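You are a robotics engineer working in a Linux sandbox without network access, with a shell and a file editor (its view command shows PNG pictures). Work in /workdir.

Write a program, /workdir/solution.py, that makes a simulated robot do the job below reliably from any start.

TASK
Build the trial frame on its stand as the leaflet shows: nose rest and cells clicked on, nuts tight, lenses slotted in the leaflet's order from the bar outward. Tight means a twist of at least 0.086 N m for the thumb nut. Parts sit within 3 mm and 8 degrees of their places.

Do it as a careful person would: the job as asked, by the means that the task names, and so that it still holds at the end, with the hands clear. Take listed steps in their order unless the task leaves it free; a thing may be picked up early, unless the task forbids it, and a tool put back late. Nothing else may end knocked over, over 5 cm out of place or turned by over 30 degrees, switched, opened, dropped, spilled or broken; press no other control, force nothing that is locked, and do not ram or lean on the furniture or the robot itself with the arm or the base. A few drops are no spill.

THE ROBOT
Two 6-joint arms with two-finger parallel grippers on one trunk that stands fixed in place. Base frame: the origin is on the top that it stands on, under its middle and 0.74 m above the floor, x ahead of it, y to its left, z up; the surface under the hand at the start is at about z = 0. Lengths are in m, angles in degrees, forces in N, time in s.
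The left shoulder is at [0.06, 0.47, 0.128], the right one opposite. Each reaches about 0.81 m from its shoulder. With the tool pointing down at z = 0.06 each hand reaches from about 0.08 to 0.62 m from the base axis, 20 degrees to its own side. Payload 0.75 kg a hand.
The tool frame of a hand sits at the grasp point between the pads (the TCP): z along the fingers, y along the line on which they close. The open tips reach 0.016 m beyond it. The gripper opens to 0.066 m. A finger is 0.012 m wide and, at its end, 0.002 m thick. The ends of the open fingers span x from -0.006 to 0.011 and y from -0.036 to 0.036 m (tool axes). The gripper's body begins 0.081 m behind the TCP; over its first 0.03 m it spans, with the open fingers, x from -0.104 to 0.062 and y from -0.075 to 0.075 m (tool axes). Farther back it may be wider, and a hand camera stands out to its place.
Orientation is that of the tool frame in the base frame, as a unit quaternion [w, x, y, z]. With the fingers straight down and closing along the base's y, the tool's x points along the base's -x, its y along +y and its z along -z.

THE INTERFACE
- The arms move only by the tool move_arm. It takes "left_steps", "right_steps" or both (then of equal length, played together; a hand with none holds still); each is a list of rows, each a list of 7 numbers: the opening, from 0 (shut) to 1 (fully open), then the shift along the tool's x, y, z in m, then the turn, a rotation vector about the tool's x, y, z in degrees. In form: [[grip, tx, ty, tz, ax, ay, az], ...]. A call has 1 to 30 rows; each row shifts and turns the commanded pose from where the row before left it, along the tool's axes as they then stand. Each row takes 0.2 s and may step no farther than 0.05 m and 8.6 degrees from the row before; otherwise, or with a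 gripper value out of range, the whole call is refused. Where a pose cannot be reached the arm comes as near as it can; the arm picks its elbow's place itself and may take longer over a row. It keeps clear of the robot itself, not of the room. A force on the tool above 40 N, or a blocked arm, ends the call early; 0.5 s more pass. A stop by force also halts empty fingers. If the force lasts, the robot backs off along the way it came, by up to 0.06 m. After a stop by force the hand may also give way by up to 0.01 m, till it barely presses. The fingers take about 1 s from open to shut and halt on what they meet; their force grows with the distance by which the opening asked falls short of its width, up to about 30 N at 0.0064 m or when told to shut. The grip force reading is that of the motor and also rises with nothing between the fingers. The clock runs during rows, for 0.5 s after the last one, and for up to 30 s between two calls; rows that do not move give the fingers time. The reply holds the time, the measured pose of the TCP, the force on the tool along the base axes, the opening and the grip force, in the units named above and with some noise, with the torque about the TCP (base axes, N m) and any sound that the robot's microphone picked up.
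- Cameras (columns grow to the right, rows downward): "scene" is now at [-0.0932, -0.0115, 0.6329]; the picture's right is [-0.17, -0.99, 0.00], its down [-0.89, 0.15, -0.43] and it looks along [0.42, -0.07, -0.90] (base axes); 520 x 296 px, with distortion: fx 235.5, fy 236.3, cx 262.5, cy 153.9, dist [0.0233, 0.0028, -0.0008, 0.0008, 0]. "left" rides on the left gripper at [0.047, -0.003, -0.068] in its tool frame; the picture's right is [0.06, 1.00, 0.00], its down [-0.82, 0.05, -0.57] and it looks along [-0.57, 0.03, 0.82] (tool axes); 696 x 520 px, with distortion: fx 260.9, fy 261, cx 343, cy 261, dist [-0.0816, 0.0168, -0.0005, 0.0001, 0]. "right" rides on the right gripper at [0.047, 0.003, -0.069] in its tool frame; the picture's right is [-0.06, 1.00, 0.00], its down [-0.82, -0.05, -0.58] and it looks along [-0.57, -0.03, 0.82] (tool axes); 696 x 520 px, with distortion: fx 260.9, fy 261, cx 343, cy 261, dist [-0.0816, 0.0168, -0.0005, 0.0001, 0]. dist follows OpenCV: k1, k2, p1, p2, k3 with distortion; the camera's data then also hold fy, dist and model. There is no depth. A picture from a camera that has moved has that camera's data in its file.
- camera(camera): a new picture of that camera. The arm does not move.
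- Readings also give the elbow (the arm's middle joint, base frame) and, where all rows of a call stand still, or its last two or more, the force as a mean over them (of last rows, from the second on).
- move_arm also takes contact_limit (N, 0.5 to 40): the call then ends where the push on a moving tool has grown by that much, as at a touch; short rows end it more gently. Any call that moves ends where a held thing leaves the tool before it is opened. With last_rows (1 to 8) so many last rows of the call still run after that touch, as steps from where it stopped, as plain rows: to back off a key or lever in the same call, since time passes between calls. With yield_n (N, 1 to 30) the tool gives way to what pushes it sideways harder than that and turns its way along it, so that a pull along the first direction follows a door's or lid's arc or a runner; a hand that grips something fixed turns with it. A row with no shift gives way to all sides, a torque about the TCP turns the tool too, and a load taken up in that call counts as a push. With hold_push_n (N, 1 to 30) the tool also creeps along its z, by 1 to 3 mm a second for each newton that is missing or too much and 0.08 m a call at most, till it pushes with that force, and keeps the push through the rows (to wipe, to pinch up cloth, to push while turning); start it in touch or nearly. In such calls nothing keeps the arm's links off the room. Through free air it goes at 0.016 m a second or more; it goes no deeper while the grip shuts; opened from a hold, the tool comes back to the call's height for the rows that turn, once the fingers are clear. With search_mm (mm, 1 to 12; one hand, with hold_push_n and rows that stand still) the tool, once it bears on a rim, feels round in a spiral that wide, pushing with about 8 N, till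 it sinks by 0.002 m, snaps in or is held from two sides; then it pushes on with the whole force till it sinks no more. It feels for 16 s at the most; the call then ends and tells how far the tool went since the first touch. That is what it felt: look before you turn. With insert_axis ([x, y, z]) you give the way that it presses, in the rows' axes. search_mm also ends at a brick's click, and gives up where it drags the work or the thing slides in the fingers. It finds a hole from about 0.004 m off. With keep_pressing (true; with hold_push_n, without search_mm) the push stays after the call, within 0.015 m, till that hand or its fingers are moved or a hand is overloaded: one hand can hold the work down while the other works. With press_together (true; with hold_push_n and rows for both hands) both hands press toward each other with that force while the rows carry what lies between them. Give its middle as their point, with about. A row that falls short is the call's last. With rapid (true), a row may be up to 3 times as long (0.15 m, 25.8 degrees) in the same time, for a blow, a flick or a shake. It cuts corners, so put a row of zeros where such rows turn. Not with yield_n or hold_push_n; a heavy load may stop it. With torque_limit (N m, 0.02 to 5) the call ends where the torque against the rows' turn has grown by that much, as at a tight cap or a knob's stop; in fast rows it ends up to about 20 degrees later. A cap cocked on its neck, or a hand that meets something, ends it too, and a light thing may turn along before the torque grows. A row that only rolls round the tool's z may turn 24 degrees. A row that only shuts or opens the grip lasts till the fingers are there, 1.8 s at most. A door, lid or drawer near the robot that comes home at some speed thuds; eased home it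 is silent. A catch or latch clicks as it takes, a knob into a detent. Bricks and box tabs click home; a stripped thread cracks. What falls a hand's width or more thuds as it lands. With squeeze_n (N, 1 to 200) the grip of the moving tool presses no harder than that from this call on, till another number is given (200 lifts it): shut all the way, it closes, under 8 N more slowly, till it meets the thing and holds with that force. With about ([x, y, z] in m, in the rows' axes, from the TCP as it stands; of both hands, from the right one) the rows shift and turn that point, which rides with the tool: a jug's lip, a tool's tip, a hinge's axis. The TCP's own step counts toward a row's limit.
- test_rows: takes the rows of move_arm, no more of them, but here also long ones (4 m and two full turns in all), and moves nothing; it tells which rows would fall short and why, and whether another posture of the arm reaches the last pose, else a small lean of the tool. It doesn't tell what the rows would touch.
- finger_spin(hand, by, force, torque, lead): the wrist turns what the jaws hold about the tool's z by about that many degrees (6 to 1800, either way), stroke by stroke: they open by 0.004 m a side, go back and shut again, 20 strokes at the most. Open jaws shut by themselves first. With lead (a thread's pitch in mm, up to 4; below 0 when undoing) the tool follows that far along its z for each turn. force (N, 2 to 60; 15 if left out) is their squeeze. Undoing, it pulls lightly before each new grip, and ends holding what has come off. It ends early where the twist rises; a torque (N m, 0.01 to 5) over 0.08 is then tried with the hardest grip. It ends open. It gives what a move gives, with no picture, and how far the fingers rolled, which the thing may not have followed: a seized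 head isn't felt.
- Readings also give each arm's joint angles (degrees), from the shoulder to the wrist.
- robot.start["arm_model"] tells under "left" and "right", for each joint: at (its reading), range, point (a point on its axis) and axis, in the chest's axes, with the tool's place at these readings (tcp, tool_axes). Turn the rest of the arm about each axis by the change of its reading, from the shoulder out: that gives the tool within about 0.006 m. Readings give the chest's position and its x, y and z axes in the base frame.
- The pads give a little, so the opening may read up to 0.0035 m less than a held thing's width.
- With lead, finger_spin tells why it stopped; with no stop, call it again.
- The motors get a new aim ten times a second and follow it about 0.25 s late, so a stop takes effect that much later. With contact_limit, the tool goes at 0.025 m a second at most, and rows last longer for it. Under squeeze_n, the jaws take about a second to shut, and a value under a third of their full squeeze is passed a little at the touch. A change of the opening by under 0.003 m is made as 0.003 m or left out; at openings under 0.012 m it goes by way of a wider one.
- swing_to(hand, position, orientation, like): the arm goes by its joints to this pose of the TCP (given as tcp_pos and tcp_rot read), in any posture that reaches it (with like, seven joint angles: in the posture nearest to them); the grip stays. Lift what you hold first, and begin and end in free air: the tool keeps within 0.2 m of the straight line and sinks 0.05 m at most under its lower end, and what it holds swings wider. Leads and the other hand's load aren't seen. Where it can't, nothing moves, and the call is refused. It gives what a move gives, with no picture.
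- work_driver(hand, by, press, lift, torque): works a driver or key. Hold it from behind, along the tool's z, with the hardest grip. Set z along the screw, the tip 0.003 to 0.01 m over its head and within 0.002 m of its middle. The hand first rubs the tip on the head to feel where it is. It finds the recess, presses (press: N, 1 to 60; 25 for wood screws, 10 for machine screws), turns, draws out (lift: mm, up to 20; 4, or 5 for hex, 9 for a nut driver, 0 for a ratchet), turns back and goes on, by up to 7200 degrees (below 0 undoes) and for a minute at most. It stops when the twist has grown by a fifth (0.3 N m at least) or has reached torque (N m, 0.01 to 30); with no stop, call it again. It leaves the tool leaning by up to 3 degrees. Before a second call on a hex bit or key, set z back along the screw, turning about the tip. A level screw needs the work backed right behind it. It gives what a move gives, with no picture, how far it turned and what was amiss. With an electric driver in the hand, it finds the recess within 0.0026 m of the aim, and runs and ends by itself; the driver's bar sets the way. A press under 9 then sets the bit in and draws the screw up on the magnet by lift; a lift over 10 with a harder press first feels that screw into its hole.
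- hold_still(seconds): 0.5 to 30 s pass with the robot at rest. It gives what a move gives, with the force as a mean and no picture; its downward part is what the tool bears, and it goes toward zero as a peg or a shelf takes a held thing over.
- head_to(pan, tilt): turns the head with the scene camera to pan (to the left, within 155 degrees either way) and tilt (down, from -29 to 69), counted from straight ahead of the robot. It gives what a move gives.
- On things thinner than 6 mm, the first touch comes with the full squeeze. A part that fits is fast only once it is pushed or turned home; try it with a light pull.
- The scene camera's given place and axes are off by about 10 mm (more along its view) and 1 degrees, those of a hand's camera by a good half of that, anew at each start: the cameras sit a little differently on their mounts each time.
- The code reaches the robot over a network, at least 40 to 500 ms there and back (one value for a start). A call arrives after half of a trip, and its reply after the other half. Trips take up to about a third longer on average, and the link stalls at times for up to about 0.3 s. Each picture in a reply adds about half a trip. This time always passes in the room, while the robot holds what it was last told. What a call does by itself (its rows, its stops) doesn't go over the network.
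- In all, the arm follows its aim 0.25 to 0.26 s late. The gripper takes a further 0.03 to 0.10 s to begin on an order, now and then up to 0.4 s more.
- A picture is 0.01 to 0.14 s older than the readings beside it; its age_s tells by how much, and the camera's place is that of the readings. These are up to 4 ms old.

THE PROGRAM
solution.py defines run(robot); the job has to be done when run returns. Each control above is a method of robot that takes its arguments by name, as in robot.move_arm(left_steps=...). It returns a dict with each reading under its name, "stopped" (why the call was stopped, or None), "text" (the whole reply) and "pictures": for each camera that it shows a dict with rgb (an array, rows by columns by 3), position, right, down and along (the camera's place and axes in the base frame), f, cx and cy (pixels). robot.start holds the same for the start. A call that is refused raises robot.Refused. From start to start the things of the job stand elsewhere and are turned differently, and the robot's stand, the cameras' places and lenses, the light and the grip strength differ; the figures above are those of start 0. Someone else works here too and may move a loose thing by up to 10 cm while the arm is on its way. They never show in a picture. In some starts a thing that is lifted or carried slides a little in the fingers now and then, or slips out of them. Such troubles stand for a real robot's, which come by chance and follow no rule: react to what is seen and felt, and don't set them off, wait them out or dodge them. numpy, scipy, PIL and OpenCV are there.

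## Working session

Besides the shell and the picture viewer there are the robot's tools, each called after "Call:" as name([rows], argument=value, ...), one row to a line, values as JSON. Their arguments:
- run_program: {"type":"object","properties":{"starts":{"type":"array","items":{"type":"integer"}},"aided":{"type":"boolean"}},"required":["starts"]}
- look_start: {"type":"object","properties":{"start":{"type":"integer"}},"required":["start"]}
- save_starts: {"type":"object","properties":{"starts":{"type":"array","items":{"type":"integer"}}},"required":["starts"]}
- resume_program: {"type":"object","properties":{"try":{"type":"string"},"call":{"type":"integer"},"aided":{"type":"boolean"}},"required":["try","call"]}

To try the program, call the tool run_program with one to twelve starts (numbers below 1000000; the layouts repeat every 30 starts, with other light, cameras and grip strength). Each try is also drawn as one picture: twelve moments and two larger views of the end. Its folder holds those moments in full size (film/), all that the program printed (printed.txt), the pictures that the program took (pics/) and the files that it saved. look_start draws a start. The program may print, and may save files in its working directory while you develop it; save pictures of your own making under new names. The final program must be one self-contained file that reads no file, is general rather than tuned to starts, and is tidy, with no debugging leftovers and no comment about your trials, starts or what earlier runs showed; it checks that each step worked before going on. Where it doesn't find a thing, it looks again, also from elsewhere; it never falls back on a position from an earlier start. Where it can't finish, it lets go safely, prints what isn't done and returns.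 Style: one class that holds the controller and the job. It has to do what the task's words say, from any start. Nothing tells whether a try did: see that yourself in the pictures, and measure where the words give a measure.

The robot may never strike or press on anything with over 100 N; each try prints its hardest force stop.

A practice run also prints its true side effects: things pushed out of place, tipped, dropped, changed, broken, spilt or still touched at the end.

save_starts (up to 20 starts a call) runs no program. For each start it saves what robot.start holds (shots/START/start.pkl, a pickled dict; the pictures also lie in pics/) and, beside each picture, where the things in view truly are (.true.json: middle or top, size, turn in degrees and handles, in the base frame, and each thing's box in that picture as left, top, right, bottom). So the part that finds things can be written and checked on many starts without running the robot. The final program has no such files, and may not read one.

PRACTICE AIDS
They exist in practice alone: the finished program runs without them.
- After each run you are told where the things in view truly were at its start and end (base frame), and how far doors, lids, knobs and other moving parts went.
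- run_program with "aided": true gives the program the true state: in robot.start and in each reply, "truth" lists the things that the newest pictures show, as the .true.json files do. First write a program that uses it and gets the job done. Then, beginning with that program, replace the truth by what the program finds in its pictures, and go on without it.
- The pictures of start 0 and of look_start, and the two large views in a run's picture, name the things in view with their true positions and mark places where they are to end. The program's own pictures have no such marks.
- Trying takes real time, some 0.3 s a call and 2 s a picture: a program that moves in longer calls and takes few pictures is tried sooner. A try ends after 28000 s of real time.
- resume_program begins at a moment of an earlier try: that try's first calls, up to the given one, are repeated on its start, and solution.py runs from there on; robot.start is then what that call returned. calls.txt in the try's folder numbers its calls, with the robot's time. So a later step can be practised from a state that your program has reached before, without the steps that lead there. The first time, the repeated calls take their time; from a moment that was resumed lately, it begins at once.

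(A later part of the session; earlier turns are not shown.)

```bash
cd /workdir && cat src/k_hands.py
```

```text
    # -- Handling the parts ----------------------------------------------------------------------

    def hover(self, arm, tool):
        """Travel to straight above a pose, with the hand and its load over the top of things."""
        height = max(30, CEILING - 10 - carry(tool, self.extent(arm))[:, 2].min())
        self.travel(arm, self.posture(arm, lifted(tool, height)))

    def glide(self, arm, tool, pace=12.0):
        self.follow(arm, self.line_to(arm, tool), pace)

    def back_off(self, arm, direction, distance):
        """Move away from something, first along the fingers if they are empty, whatever the commanded pose is."""
        first = self.place_of(arm) @ pose((0, 0, 0 if arm.load else -10))
        self.move(arm, self.line_to(arm, first, pose((distance - 10 * (not arm.load)) * direction) @ first), 10, learn=False)

    def see(self, arm, thing, *others):
        """Look at a part or a plate that has to show, and to be where it was; so has the hand's load."""
        def middle(node):
            return inv(self.place_of(arm)) @ self.place_of(node) @ pose(node.shape.middle)

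        before = {node: middle(node) for node in (thing, arm.load) if node}
        view = self.look(arm, thing, *others)
        for node, was in before.items():
            # A lens in the hand is seen edge on, if at all; the fingers' opening vouches for it.
            felt = node is arm.load and node.kind == 'lens' and abs(arm.opening - arm.bite) < 0.7
            if not felt and not any(seen is node or seen.parent is node for seen in view.seen):
                node.examined = False
                raise Setback(f'the {node.name} does not show')
            shift, turn = np.linalg.norm(np.split(gap(middle(node), was), 2), axis=1)
            if shift > 12 or (turn > 12 and node.kind != 'nut'):
                raise Setback(f'the {node.name} has moved')
        return view

    def approach(self, arm, target, along, keys, things, tolerance, aside=np.zeros(3)):
        """Bring the tool exactly to a pose from a little way off, looking on the way. The target gives that pose."""
        def before(distance, share=0):
            return pose(share * aside - distance * along) @ target()

        for attempt in range(4):
            trim = arm.trim if attempt else np.zeros(6)
            away = gap(target(), self.place_of(arm))[:3] @ along
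            self.follow(arm, self.line_to(arm, before(max(16, away - 12), 1), before(16, 1)), 10)
            if attempt == 0:
                self.see(arm, *things)
            arm.trim = trim
            for distance, share in (12, 0.3), (8.5, 0), (5.5, 0), (2.5, 0), (0, 0):
                self.check(arm, self.inch(arm, before(distance, share), keys.mean(0), along))
            if arm.load and attempt < 2:
                self.see(arm, *things)
            if np.linalg.norm(self.aside(arm, target(), keys, along), axis=1).max() < tolerance + 0.25 * attempt:
                return
        raise Setback(f'the {arm.name} hand does not come into line')

    def lower(self, arm, tool, key, depth, up=EZ):
        """Go on down to some depth below a pose, or till the hand bears on something or a clip snaps.

        Gives how high above the pose the key point of the tool stays.
        """
        def height(place):
            return (carry(place, key) - carry(tool, key)) @ up

        asked, here = height(links(arm.name, arm.wanted, arm.errors)[-1]), height(self.place_of(arm))
        free, self.touched = arm.force, True
        while here > 0.4 - depth and asked > here - 9 and 'snap' not in self.heard:
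            asked -= np.clip(here + depth, 0.8, 3)
            stopped = self.inch(arm, pose(asked * up) @ tool, key, -up)
            last, here = here, height(self.place_of(arm))
            self.note('lower', float(asked), float(here), arm.force, FrameBuilder.aside(self, arm, tool, key[None], up)[0])
            if stopped or ((arm.force - free) @ up > 6 and last - here < 0.8):
                break
        return here

    def press(self, arm, key, most, travel):
        """Press straight down ever harder, till a clip snaps or the hand has sunk by some way or slides aside."""
        start, lead = carry(self.place_of(arm), key), yielding(arm.name, arm.q, key, -EZ)
        rest = arm.q + drag(arm.q, np.sign(lead) * (0, 1, 1, 0, 0, 0)) + arm.bias[1]
        for push in range(4, 70, 4):
            shift = carry(self.place_of(arm), key) - start
            self.note('press', shift, float(arm.force[2]))
            if ('snap' in self.heard or not arm.sure or arm.force[2] > most
                    or shift[2] < -travel or np.linalg.norm(shift[:2]) > 2.5):
                break
            self.send(arm, [rest + push * lead])

    def take_hold(self, arm, thing, grasp):
        """Shut the fingers on a part, which they turn and centre between them."""
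        self.set_grip(arm, 0)
        if not max(0.8, grasp.width - 4.5) < arm.opening < grasp.width + 1.5:
            raise Setback(f'the {thing.name} is not between the fingers as it should be')
        local, pinch = inv(self.place_of(arm)) @ self.place_of(thing), carry(grasp.tool, BITE)
        axis = local[:3, :3] @ grasp.tool[:3, 1]
        turned = rot(unit(np.cross(axis, EY)) * angle_between(axis, EY)) @ local[:3, :3]
        local = pose(carry(local, pinch) * (1, 0, 1), turned) @ pose(-pinch)
        self.put(thing, arm, self.place_of(arm) @ local, 'held')
        self.loosen(thing, (1, 0.4, 1, 1, 3, 1.5))
        arm.load, arm.bite = thing, arm.opening
        thing.width, thing.examined, thing.reviews = grasp.width, True, 0
        for rider in self.riders(thing):
            rider.examined = False

    def let_go(self, arm, opening):
        self.relax(arm)
        arm.load = None
        self.set_grip(arm, opening)
        self.back_off(arm, EZ, 35)

    def pick(self, arm, thing, grasp, turn, opening):
        def target():
            return self.place_of(thing) @ grasp.tool

        self.lay(thing, self.place_of(thing) @ turn)
        thing.failed.append((arm, grasp))
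        arm.grip = opening / 66
        self.hover(arm, target())
        self.see(arm, thing)
        self.approach(arm, lambda: lifted(target(), 2), -EZ, BITE[None], [thing], 1.2)
        thing.examined = False
        # Where the fingertips have to come close to the top that the part lies on, they feel for that top.
        spare = self.headroom(target(), opening)
        if self.lower(arm, target(), BITE, 3 if spare < 1 else 0) > 3:
            raise Setback(f'the fingers do not get down beside the {thing.name}')
        self.relax(arm)
        self.take_hold(arm, thing, grasp)
        self.back_off(arm, EZ, 25)
        self.see(arm, thing)
        thing.failed.pop()

    def hand_over(self, thing, grasp, place):
        giver = thing.parent
        taker = self.other(giver)

        def target():
            return self.place_of(thing) @ grasp.tool

        self.travel(giver, joints_for(giver.name, place @ inv(thing.local), giver.errors))
        self.loosen(thing, CARRIED)
        self.see(giver, thing)
        taker.grip = min(66, grasp.width + 12) / 66
        self.travel(taker, joints_for(taker.name, target() @ pose((0, 0, -STAND_OFF)), taker.errors), beside=True)
        width = thing.width
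        try:
            self.see(taker, thing)
            self.glide(taker, target() @ pose((0, 0, -40)))
            self.see(taker, thing)
            self.approach(taker, target, target()[:3, 2], BITE[None], [thing], 1.2)
            self.take_hold(taker, thing, grasp)
        except Setback:
            thing.failed.append((taker, grasp))
            self.set_grip(taker, grasp.width + 12)
            self.back_off(taker, -self.place_of(taker)[:3, 2], STAND_OFF / 2)
            raise
        giver.load = None
        self.set_grip(giver, width + 10)
        self.back_off(giver, -self.place_of(giver)[:3, 2], STAND_OFF)
        self.see(taker, thing)

    def lay_down(self, arm, thing, place):
        """Put a part down on the bench, to take it anew."""
        def target():
            return place @ inv(thing.local)

        self.hover(arm, target())
        self.loosen(thing, CARRIED)
        self.see(arm, thing)
        self.glide(arm, lifted(target(), 9))
        self.lower(arm, target(), BITE, 4)
        self.lay(thing, place)
        self.let_go(arm, thing.width + 12)
        thing.examined = thing in self.look(arm, thing).seen

    def set_aside(self, arm):
        """Put down on a bare spot, by feel, what a hand holds in a way that is not known or of no use."""
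        thing = arm.load
        found = next(filter(None, (self.viewpoint(arm, spot, 150, tilts=(9,)) for spot in self.bare_spots(thing))), None)
        if found is None:
            raise Setback(f'there is no room to put the {thing.name} down')
        self.travel(arm, found[1])
        tool = lifted(self.place_of(arm), 19 - self.place_of(arm)[2, 3])
        self.glide(arm, lifted(tool, min(2 * thing.shape.radius, CEILING - 30)))
        self.lower(arm, tool, BITE, 0)
        self.lose(thing)
        self.let_go(arm, thing.width + 20)

    # -- Fitting the parts -----------------------------------------------------------------------

    def see_seat(self, arm, thing):
        """Look at the place where a part goes. The bar is free to roll a little in its pockets."""
        bar = self.parts[0]
        if thing is bar:
            self.see(arm, self.stand)
            return
        self.loosen(bar, (0.1, 0.2, 0, 1.5, 0, 0))
        view = self.see(arm, self.stand, thing.base, bar, thing)
        sound = self.seated(bar) if bar in view.seen else self.fit(view, bar).count < 200
        if self.touched and not sound:
            bar.examined = self.touched = False
            raise Setback('the bar is not as it was')

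    def rises(self, thing, place=None):
        """How high each of the spots on top of a part stands above where it belongs."""
        tops, place = SEATS[thing.kind].tops, self.place_of(thing) if place is None else place
        return (carry(inv(self.goal_of(thing)) @ place, tops) - tops)[:, 2]

    def height_of(self, thing):
        """How high a part stands on its seat: a nut by the turns that it has left, any other by its looks."""
        return thing.run * NUT_LEAD if thing.kind == 'nut' else self.rises(thing).max()

    def seated(self, thing, place=None):
        shift, turn = self.misfit(thing, self.place_of(thing) if place is None else place)
        return np.linalg.norm(shift) < 2.6 and turn < 7 and self.rises(thing, place).max() < 2.4

    def expect_seated(self, thing, height):
        self.put(thing, thing.base, self.goal_of(thing) @ pose(height * EZ), 'placed')
        self.loosen(thing, SEATS[thing.kind].play)

    def insert(self, arm, thing, offset, opening):
        """Bring the part in the hand onto its seat, or to an offset from that, and let it go."""
        seat, beside = SEATS[thing.kind], DITHER[thing.misses % len(DITHER)]
        entry, (_, back, up) = seat.entry - offset[2, 3], self.goal_of(thing)[:3, :3].T
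        hemmed_in = any(part.base is thing.base and part.state == 'placed' and part.goal[1, 3] < thing.goal[1, 3]
                        for part in self.parts)
        behind = back * (0 if hemmed_in else seat.behind)

        def target(height=0.0):
            return self.goal_of(thing) @ pose((*beside, height)) @ offset @ inv(thing.local)

        self.hover(arm, pose(behind) @ target(entry))
        self.loosen(thing, CARRIED)
        self.see_seat(arm, thing)
        keys = carry(thing.local, seat.keys)
        self.approach(arm, lambda: target(entry + 1.5), -up, keys, [self.stand, thing.base], 0.8, behind)
        height = self.lower(arm, target(), keys.mean(0), 0 if seat.drop else 3, up)
        if thing.kind == 'nut':
            self.feel_for_stud(arm, thing, target, height)
        elif height > seat.catch and 'snap' not in self.heard:
            thing.misses += 1
            raise Setback(f'the {thing.name} does not go in')
        over_seat = np.linalg.norm(carry(inv(thing.local), BITE)[:2]) < 5
        if thing.kind in CLIPS and over_seat and angle_between(self.place_of(arm)[:3, 2], -EZ) < 20:
            self.press(arm, carry(thing.local, (0, 0, 0)), 24, 3.5)
        thing.done = thing.kind in CLIPS and 'snap' in self.heard
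        thing.fitted, thing.run, thing.pushes = True, NUT_RUN, 0
        self.expect_seated(thing, 0 if thing.done else seat.left)
        self.let_go(arm, opening)
        self.check_fit(arm, thing)

    def feel_for_stud(self, arm, nut, target, height):
        """If a nut has not sunk as far as it should, try it a little aside, till it sinks.

        It is never drawn back up: once its thread has caught, the whole frame would come along.
        """
        key, axes, first = nut.local[:3, 3], self.goal_of(nut)[:3, :3], height
        for beside in PROBES if abs(first - SEATS['nut'].left) > 1.9 else ():
            shift = pose(axes[:, :2] @ beside)
            self.relax(arm)
            for lift in 2, 2.5, 1:
                self.check(arm, self.inch(arm, shift @ target(first + lift), key, -axes[:, 2]))
            if self.lower(arm, shift @ target(first - 4), key, 1, axes[:, 2]) < 1.8:
                break

    def check_fit(self, arm, thing):
        """See how a part sits once the hand has left it; where that is not plain, it is left to be examined."""
        shows = thing in self.look(arm, thing.base, thing).seen
        self.note('sits', shows, *self.misfit(thing, self.place_of(thing)), self.rises(thing))
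        if thing.kind in FASTENED:
            thing.examined = thing.done or (shows and self.in_seat(thing, self.place_of(thing)))
        else:
            thing.examined = thing.done = thing.done or (shows and self.seated(thing))

    def come_down_on(self, thing, spot, key, opening, turns, upright=1, stop=3):
        """Bring a point of an empty hand to just above a spot of a part that is on its seat."""
        arm, local = self.stance(thing, spot, key, opening, turns, upright)

        def target(height=0.0):
            return self.goal_of(thing) @ pose((height + self.height_of(thing)) * EZ) @ local

        arm.grip = opening / 66
        self.hover(arm, target())
        self.see_seat(arm, thing)
        self.approach(arm, lambda: target(stop), -EZ, key[None], [self.stand, thing.base, thing], 0.8)
        return arm, target()

    def push_home(self, thing):
        """Press a part down with the shut fingers, each time a little harder."""
        rises = self.rises(thing)
        arm, tool = self.come_down_on(thing, SEATS[thing.kind].tops[rises.argmax()], TIP, 0, ANY_WAY)
        rise = self.height_of(thing)
        rise += self.lower(arm, tool, TIP, rise + 3.5)
        thing.pushes += 1
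        thing.done = abs(rise) < 2.4 and np.sum(rises > 2.4) < 2
        if thing.kind in CLIPS:
            self.press(arm, TIP, 29 + 4 * thing.pushes, rise + 3)
            thing.done = 'snap' in self.heard or (thing.done and thing.pushes > 3)
        self.expect_seated(thing, 0 if thing.done else np.clip(rise, 0, 8))
        self.relax(arm)
        self.back_off(arm, EZ, 35)
        self.check_fit(arm, thing)

    def reseat(self, bar):
        """Put an end of the bar that has ridden up on its pocket back in, without lifting the other end."""
        spot = np.array([-52, 52])[self.rises(bar).argmax()], 0, -4
        arm, tool = self.come_down_on(bar, spot, BITE, 32, [(0, 0, 0), (180, 0, 0)], stop=0)
        along = self.misfit(bar, self.place_of(bar))[0][0] * self.goal_of(bar)[:3, 0]
        tool, rise = pose(-along) @ tool, self.height_of(bar)
        bar.pushes += 1
        for opening in 20, 12, 5:
            self.set_grip(arm, opening)
        for lift in 1, 1:
            self.check(arm, self.inch(arm, lifted(tool, lift), BITE, -EZ))
        self.lower(arm, tool, BITE, rise + 1)
        self.expect_seated(bar, 0)
        self.let_go(arm, 24)
        self.check_fit(arm, bar)
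        for rider in self.riders(bar):
            rider.examined = rider.examined and rider.kind != 'side arm'

    def straighten(self, cell, slots):
        """Stand the tabs of two lenses in a cell upright, by closing the fingers loosely on them from both sides."""
        spot = 0, np.mean([SLOTS[slot] for slot in slots]), -3.7
        arm, _ = self.come_down_on(cell, spot, TIP, 54, ALONG, stop=0)
        for opening in 42, 30, 21, 15.5, 30, 41:
            self.set_grip(arm, opening)
        self.back_off(arm, EZ, 35)

    def surround(self, nut, key):
        """Bring the open fingers down around a nut; gives the arm, and how far it can roll back and forth there.

        A push along the bar would lever the bar's other end out of its pocket. So the fingers close
        across the bar, a little inward of the nut, and the strokes are short.
        """
        def clear(angle):
            q = arm.q - SIDE[arm.name] * angle * np.eye(6)[5]
            return abs(q[5]) < 160 and self.hand_gap(arm, q, NUT_WIDTH + 10) > 0

        arm, tool = self.come_down_on(nut, (-0.5 * np.sign(nut.goal[0, 3]), 0, 5.5), key, NUT_WIDTH + 10, ACROSS, 4)
        self.lower(arm, tool, key, 0)
        self.relax(arm)
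        back, forth = (max([0, *itertools.takewhile(clear, range(5 * way, 40 * way, 5 * way))], key=abs)
                       for way in (-1, 1))
        if forth - back < 25:
            raise Setback(f'there is no room to turn the {nut.name}')
        return arm, back, forth

    def leave_nut(self, arm, nut):
        self.set_grip(arm, NUT_WIDTH + 10)
        self.expect_seated(nut, self.height_of(nut))
        self.back_off(arm, EZ, 25)
        self.check_fit(arm, nut)

    def run_down(self, nut):
        """Run a nut some way down its stud, with a light grip."""
        arm, back, forth = self.surround(nut, np.array([0.3, 0, 16]))
        count = math.ceil(min(nut.run, 1100) / (forth - back))
        stroke = min(nut.run, 1100) // count
        self.roll(arm, (NUT_WIDTH + 10, back))
        for _ in range(count):
            nut.run -= stroke
            self.roll(arm, (NUT_WIDTH - 2.5, stroke), (NUT_WIDTH - 2.5, 0), (NUT_WIDTH + 8, -stroke))
        self.leave_nut(arm, nut)

    def tighten(self, nut):
        """Turn a nut on in small steps with the hardest grip, till the wrist feels that it is tight."""
        arm, back, forth = self.surround(nut, np.array([1.7, 0, 16]))
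        back, twists = max(back, -30), [0.0] * 8
        count = (min(forth, 30) - back) // 3
        for k in range(4 * count):
            if k % count == 0:
                self.roll(arm, (NUT_WIDTH + 10, -3 * count if k else back))
            self.roll(arm, (0, 3))
            if not NUT_WIDTH - 4 < arm.opening < NUT_WIDTH + 2:
                nut.examined = False
                raise Setback(f'the {nut.name} is not between the fingers')
            twists.append(-arm.torque @ links(arm.name, arm.q)[-1][:3, 2] - WRIST_FRICTION)
            nut.done = np.mean(twists[-3:]) > 1.4 * TIGHT or np.mean(twists[-8:]) > TIGHT
            if nut.done:
                break
        self.note('twists', len(twists) - 8, ' '.join(f'{t * 100:.0f}' for t in twists[8:]), arm.force)
        self.leave_nut(arm, nut)
```

```bash
cd /workdir && cat src/l_job.py src/m_run.py src/b_models.py; cat build.sh final.sh x_exp.py
```

```text
    # -- The job ---------------------------------------------------------------------------------

    def add_parts(self):
        """The parts in the leaflet's order, each with the thing that it goes on and its pose there."""
        sides = (-1, 'left'), (1, 'right')
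        bar = self.add_thing('bar', 'bar', self.stand, pose((0, -30, 76)))
        self.add_thing('nose rest', 'nose rest', bar, pose())
        cells = {side: self.add_thing(word + ' cell', 'cell', bar, pose((32 * side, 0, 0))) for side, word in sides}
        for (model, z), (side, word) in itertools.product((('side arm', 0), ('nut', 3)), sides):
            self.add_thing(f'{word} {model}', model, bar, pose((70 * side, 0, z)))
        for slot, side in itertools.product(range(3), cells):
            name = LENS_ORDER[side][slot] + ' lens'
            self.add_thing(name, name, cells[side], pose((0, SLOTS[slot], -36.3)))
        return self.things[len(self.plates):]

    def recover(self):
        """After a setback: let go of what is not held properly, and get the hands up and free."""
        for arm in self.arms:
            if arm.load and arm.opening < arm.bite - min(3, arm.bite / 2):
                self.lose(arm.load)
            if arm.load is None and 66 * arm.grip < arm.opening - 0.5:
                self.set_grip(arm, arm.opening + 8)
            path = self.rise(arm, arm.q)
            if len(path) > 1:
                self.move(arm, path, 12, learn=False)

    def attempt(self, step, *arguments):
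        """Do a step, and after a setback get the hands free again; tells whether the step went through."""
        self.heard = ''
        try:
            step(*arguments)
        except Setback as setback:
            self.trouble = str(setback)
            self.note('SETBACK', setback)
            self.recover()
            return False
        return True

    def review_load(self, arm):
        """Have another look at a part that did not show in the hand, against the bare bench."""
        thing = arm.load
        thing.reviews += 1
        view = thing.reviews < 4 and self.look_at(self.bare_spots(thing)[0], 150, arms=[arm])
        thing.examined = bool(view) and thing in view.seen
        if not thing.examined:
            self.set_aside(arm)

    def make_way(self, thing):
        """There is no way to a part's place: put it down anew, look again, or take a loose neighbour away."""
        def apart(part):
            return -depth_in(part.shape, carry(inv(self.place_of(part)) @ self.place_of(thing), thing.shape.hull), 40).max()

        thing.examined, thing.impasses = False, thing.impasses + 1
        if thing.state == 'held':
            self.set_aside(thing.parent)
        elif thing.impasses > 1:
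            loose = [part for part in self.parts if part is not thing and part.state == 'loose' and part.kind != 'lens']
            for part in sorted((part for part in loose if apart(part) < 40), key=apart):
                if not part.examined:
                    self.examine(part)
                if part.state == 'loose' and (ways := self.ways_to_pick(part)):
                    min(ways.values(), key=lambda way: way[0])[1]()
                    break

    def advance(self, thing):
        """Do the next thing that a part needs."""
        holder = next((arm for arm in self.arms if arm.load and arm.load is not thing), None)
        if not all(plate.examined for plate in self.plates):
            self.survey()
        elif holder and (thing.examined or thing.state != 'placed'):
            self.set_aside(holder)
        elif thing.state == 'unseen':
            self.find(thing)
        elif thing.state == 'held' and not thing.examined:
            self.review_load(thing.parent)
        elif not thing.examined:
            self.examine(thing)
        elif thing.state != 'placed':
            (self.plan(thing) or functools.partial(self.make_way, thing))()
        elif thing.kind == 'nut':
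            (self.run_down if thing.run > 30 else self.tighten)(thing)
        elif thing.kind == 'bar' and thing.pushes < 5:
            self.reseat(thing)
        elif thing.kind == 'lens' or thing.pushes > (5 if self.seated(thing) else 1):
            self.lay(thing, self.place_of(thing))
        else:
            self.push_home(thing)

    def undone(self):
        return [part for part in self.parts if not (part.done and part.examined)]

    def work(self):
        """Go on with the first part that is not done; tells whether all got done within a fair number of steps."""
        while self.undone():
            thing = self.undone()[0]
            thing.steps += 1
            if thing.steps + 3 * thing.impasses > MOST_STEPS:
                return False
            self.attempt(self.advance, thing)
        return True

    def check_frame(self):
        """Look over the finished frame from several sides; a part that does not show in its seat is to be examined."""
        views = self.look_around(carry(self.place_of(self.stand), (0, -25, 60)), 170, 3)
        for part in self.parts:
            fit = views and self.seat_fit(views, part)
            part.examined = bool(fit) and merit(fit) > FAINT and self.seated(part, fit.place)
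            part.askew = part.kind == 'lens' and (not part.examined or abs(rotvec(inv(self.goal_of(part)) @ fit.place)[1]) > 12)
            self.note('final', part.name, part.examined, float(merit(fit)), fit.count, *self.misfit(part, fit.place), float(rotvec(inv(self.goal_of(part)) @ fit.place)[1]))

    def finish(self):
        """Stand the lenses' tabs upright and check the frame, till all is well or that has been tried thrice."""
        for _ in range(3):
            for cell, slots in itertools.product(self.parts[2:4], ((0, 1), (1, 2))):
                if any(lens.askew for lens in self.riders(cell)):
                    self.attempt(self.straighten, cell, slots) or self.attempt(self.straighten, cell, slots)
            self.attempt(self.check_frame)
            if not self.undone() and not any(part.askew for part in self.parts) or not self.work():
                return

    def build(self):
        """The whole job. Whatever comes of it, the hands end empty and clear, and what is not done is told."""
        if any(self.attempt(self.get_bearings) for _ in range(3)) and self.work():
            self.finish()
        for arm in self.arms:
            for _ in range(2):
                if arm.load:
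                    self.attempt(self.set_aside, arm)
        for arm in self.arms:
            self.attempt(self.park, arm)
        if self.undone():
            print('Not done:', ', '.join(part.name for part in self.undone()) + '. Last trouble:', self.trouble)


def run(robot):
    FrameBuilder(robot).build()
# ---------------------------------------------------------------------------
# The things of the job. In each, x runs along the bar, z is up and the front
# is toward -y, as they stand in the finished frame.
# ---------------------------------------------------------------------------

PLATE_TOP = 8


def moved(solids, by):
    return [s + np.array(by, float) for s in solids]


def wall(span, foot, top, heights, axis=0):
    """A wall drawn out along an axis that narrows from its foot to its top."""
    low, knee, high = heights
    return prism([(foot[0], low), (foot[1], low), (foot[1], knee), (top[1], high),
                  (top[0], high), (foot[0], knee)], span, axis)


def stand_solids():
    side = wall((60.3, 78.3), (5.5, 8.4), (6.6, 8.4), (64, 70, 72))
    front = [box((60.3, 81.6), (-8.4, 8.4), (8, 64)), *mirrored([side], 1),
             wall((-8.4, 8.4), (78.7, 81.6), (79.7, 81.6), (64, 70, 72), 1)]
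    rear = [box((-7.8, 7.8), (-4.9, 4.9), (8, 76.3)),
            *mirrored([wall((-4.9, 4.9), (5.2, 7.8), (6.1, 7.8), (76.3, 80.5, 82.3), 1)])]
    return {'teal': [plate(91.7, 79.7, 9.8, 8)]
            + mirrored(moved(front, (0, -30, 0)) + moved(rear, (70, 50, 0)))}


def parts_board_solids():
    posts = [box((48.2, 61.8), (y - 4.7, y + 4.7), (8, 70)) for y in (12, 78)]
    posts.append(box((60.2, 71.8), (-76.7, -67.3), (8, 54.3)))
    posts += [prism(circle(1.7, (2, y), 8), (8, 12)) for y in (-75, -35)]
    rest = [box((-7.9, 7.9), (75.1, 84.9), (8, 42)), *mirrored([box((5.6, 7.9), (75.1, 84.9), (42, 48))]),
            prism(circle(5.9), (8, 43)), prism(circle(1.7, count=8), (43, 46.5))]
    return {'wood': [plate(99.8, 99.8, 7.7, 8)],
            'steel': posts + moved(rest, (-42, -65, 0)) + moved(rest, (-80, -65, 0))}


def lens_board_solids():
    holder = mirrored([box((-21.5, 21.5), (2.7, 4.9), (8, 24.2))], 1)
    holder += mirrored([box((20.3, 21.5), (-2.7, 2.7), (8, 24.2))])
    rest = [box((-4.8, 4.8), (-8.4, 8.4), (8, 20)), *mirrored([box((-4.8, 4.8), (6, 8.4), (20, 24))], 1)]
    holders = [s for x in (-62, 0, 62) for y in (-8, -68) for s in moved(holder, (x, y, 0))]
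    return {'wood': [plate(99.8, 99.8, 7.7, 8)], 'steel': holders + mirrored(moved(rest, (55, 62, 0)))}


def bar_solids():
    stud = np.vstack([prism(circle(1.9, (70, 0), 16), (0, 8.8)), prism(circle(0.6, (70, 0), 16), (11,))])
    ribs = [box((x - 0.4, x + 0.4), (-4.8, 4.8), (0, 2.2)) for x in (7.9, 21.8, 42)]
    return {'dark': [box((-77.8, 77.8), (-4.9, 4.9), (-11.8, 0))], 'steel': mirrored([stud] + ribs)}


def clip_solids(half):
    return [box((-half, half), (-8.35, 8.35), (0, 4)), *mirrored([box((-half, half), (5.5, 8.35), (-11, 0))], 1)]


def cell_solids():
    jaw = [box((19.9, 22.9), (-31.3, -9), (-45, -33.1))]
    floor = [box((-8.2, 8.2), (-31.3, -9), (-58, -55.2))]
    for y in (-8.9, -15.9, -22.9, -29.9):
        jaw.append(wall((15.5, 19.9), (y - 1.4, y + 1.4), (y - 0.2, y + 0.2), (-45, -33.5, -31.2)))
        floor.append(wall((-6.6, 6.6), (y - 1.4, y + 1.4), (y - 0.2, y + 0.2), (-55.2, -53, -50.5)))
    hoop = ring(17, 23.3, (-9, -5.7), 1, (0, -35.7)) + [box((-7.8, 7.8), (-9, -5.7), (-14.5, -9))]
    return {'steel': clip_solids(7.8) + hoop + mirrored(jaw) + floor}


def nose_rest_solids():
    pad = carry(pose((5.85, 0, -33.3), (0, -30, 0)), box((-1.3, 1.3), (6.3, 19.6), (-7.6, 7.6)))
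    return {'orange': clip_solids(5.9) + [prism(circle(5.15), (4, 11.8))],
            'steel': [box((-2.9, 2.9), (6, 9.3), (-27, -8.6))], 'pale': mirrored([pad])}


def side_arm_solids():
    hook = carry(pose((0, 115.3, -9), (-46.5, 0, 0)), box((-2.85, 2.85), (-23, 23), (-3.8, 3.8)))
    return {'steel': ring(2.8, 6.5, (0, 3), count=16) + [box((-2.4, 2.4), (5, 23.5), (0, 3))],
            'dark': [box((-4.4, 4.4), (22.6, 99), (0.2, 9.6)), hook]}


def nut_solids():
    return {'brass': ring(2.35, 7.8, (3, 12)) + ring(2.35, 5.5, (0, 3))}


def lens_solids(colour):
    return {colour: ring(13.6, 18.85, (-1.35, 1.35), 1, count=32) + [box((-6.7, 6.7), (-1.35, 1.35), (17, 40.6))]}


def finger_solids():
    """The finger on the +y side of a shut hand, in the tool's frame."""
    def piece(*outline):
        return np.array([(x, y, z) for x, z in outline for y in (
            0.111 * (16 - z) - 0.33, np.interp(z, (-42, -35.5, 16), (25.5, 21.7, 1.7)))])

    bulge = [(19.43 + 7.75 * math.cos(a * RAD), -49.63 + 7.75 * math.sin(a * RAD))
             for a in (45, 25, 5, -15, -35, -55, -72)]
    front, back = [(8.23, 16), (11.93, -1), (19.42, -35.5)], [(-1.47, 16), (-7.97, -1), (-21.1, -35.5)]
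    hole = [(2.07, -1), (8.58, -35.5), (9.89, -42.4), (18.86, -51.9), (20.2, -52.6), (17.63, -54.7),
            (-18.45, -54.7), (-11.1, -35.5)]
    neck, heel, toe = (18.9, -38), (-19.5, -58.1), (18.85, -58.1)
    return [piece(*front[:2], *back[:2]), piece(*front[1:], *hole[:2]), piece(front[2], neck, *hole[1:3]),
            piece(neck, *bulge[:4], *hole[2:4]), piece(*bulge[3:], toe, *hole[3:5]), piece(toe, *hole[4:6]),
            piece(toe, heel, *hole[5:7]), piece(*back[1:], hole[0], hole[7]),
            piece(back[2], (-26.1, -48.6), (-26.9, -52), (-26.7, -54.6), heel, *hole[6:]),
            box((-19.5, 18.85), (7.9, 25.5), (-70.15, -58.1))]
#!/bin/bash
# build.sh [extra dev files]: concatenates the sources into solution.py
cd /workdir; cat src/[a-z]_*.py "$@" > solution.py; python -c "import ast;ast.parse(open('solution.py').read())"; wc -l solution.py
#!/bin/bash
# the final program: the sources without the dev notes
cd /workdir; cat src/[a-z]_*.py | grep -v '^ *self\.note(' > solution.py; python -c "import ast;ast.parse(open('solution.py').read())"; wc -l solution.py; grep -n 'note' solution.py
RESUME='/workdir/runs/025_start70/states/323.pkl'
def experiment(B):
    nut=B.parts[6]; arm=nut.parent; DITHER[:]=[(0,-1.5)]*6; ss=B.see_seat
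    def see_seat(a,t): ss(a,t); nut.goal=nut.goal@pose((*OFF,0))
    B.see_seat=see_seat
    lower=B.lower
    def low(arm,tool,key,depth,up=EZ):
        h=lower(arm,tool,key,depth,up)
        if h>0:
            B.relax(arm)
            t=B.now; r=B.call('move_arm',left_steps=[[0,0,0,0,0,0,0]]*5,hold_push_n=3,search_mm=4)
            arm.aim,arm.sure=arm.q,False
            h=(carry(B.place_of(arm),key)-carry(tool,key))@up
            B.note('searched',float(B.now-t),float(h),arm.force,FrameBuilder.aside(B,arm,tool,key[None],up)[0])
            B.look(arm,B.parts[0])
        return h
    B.lower=low
    B.attempt(B.advance,nut)
OFF=(0,-2)
```

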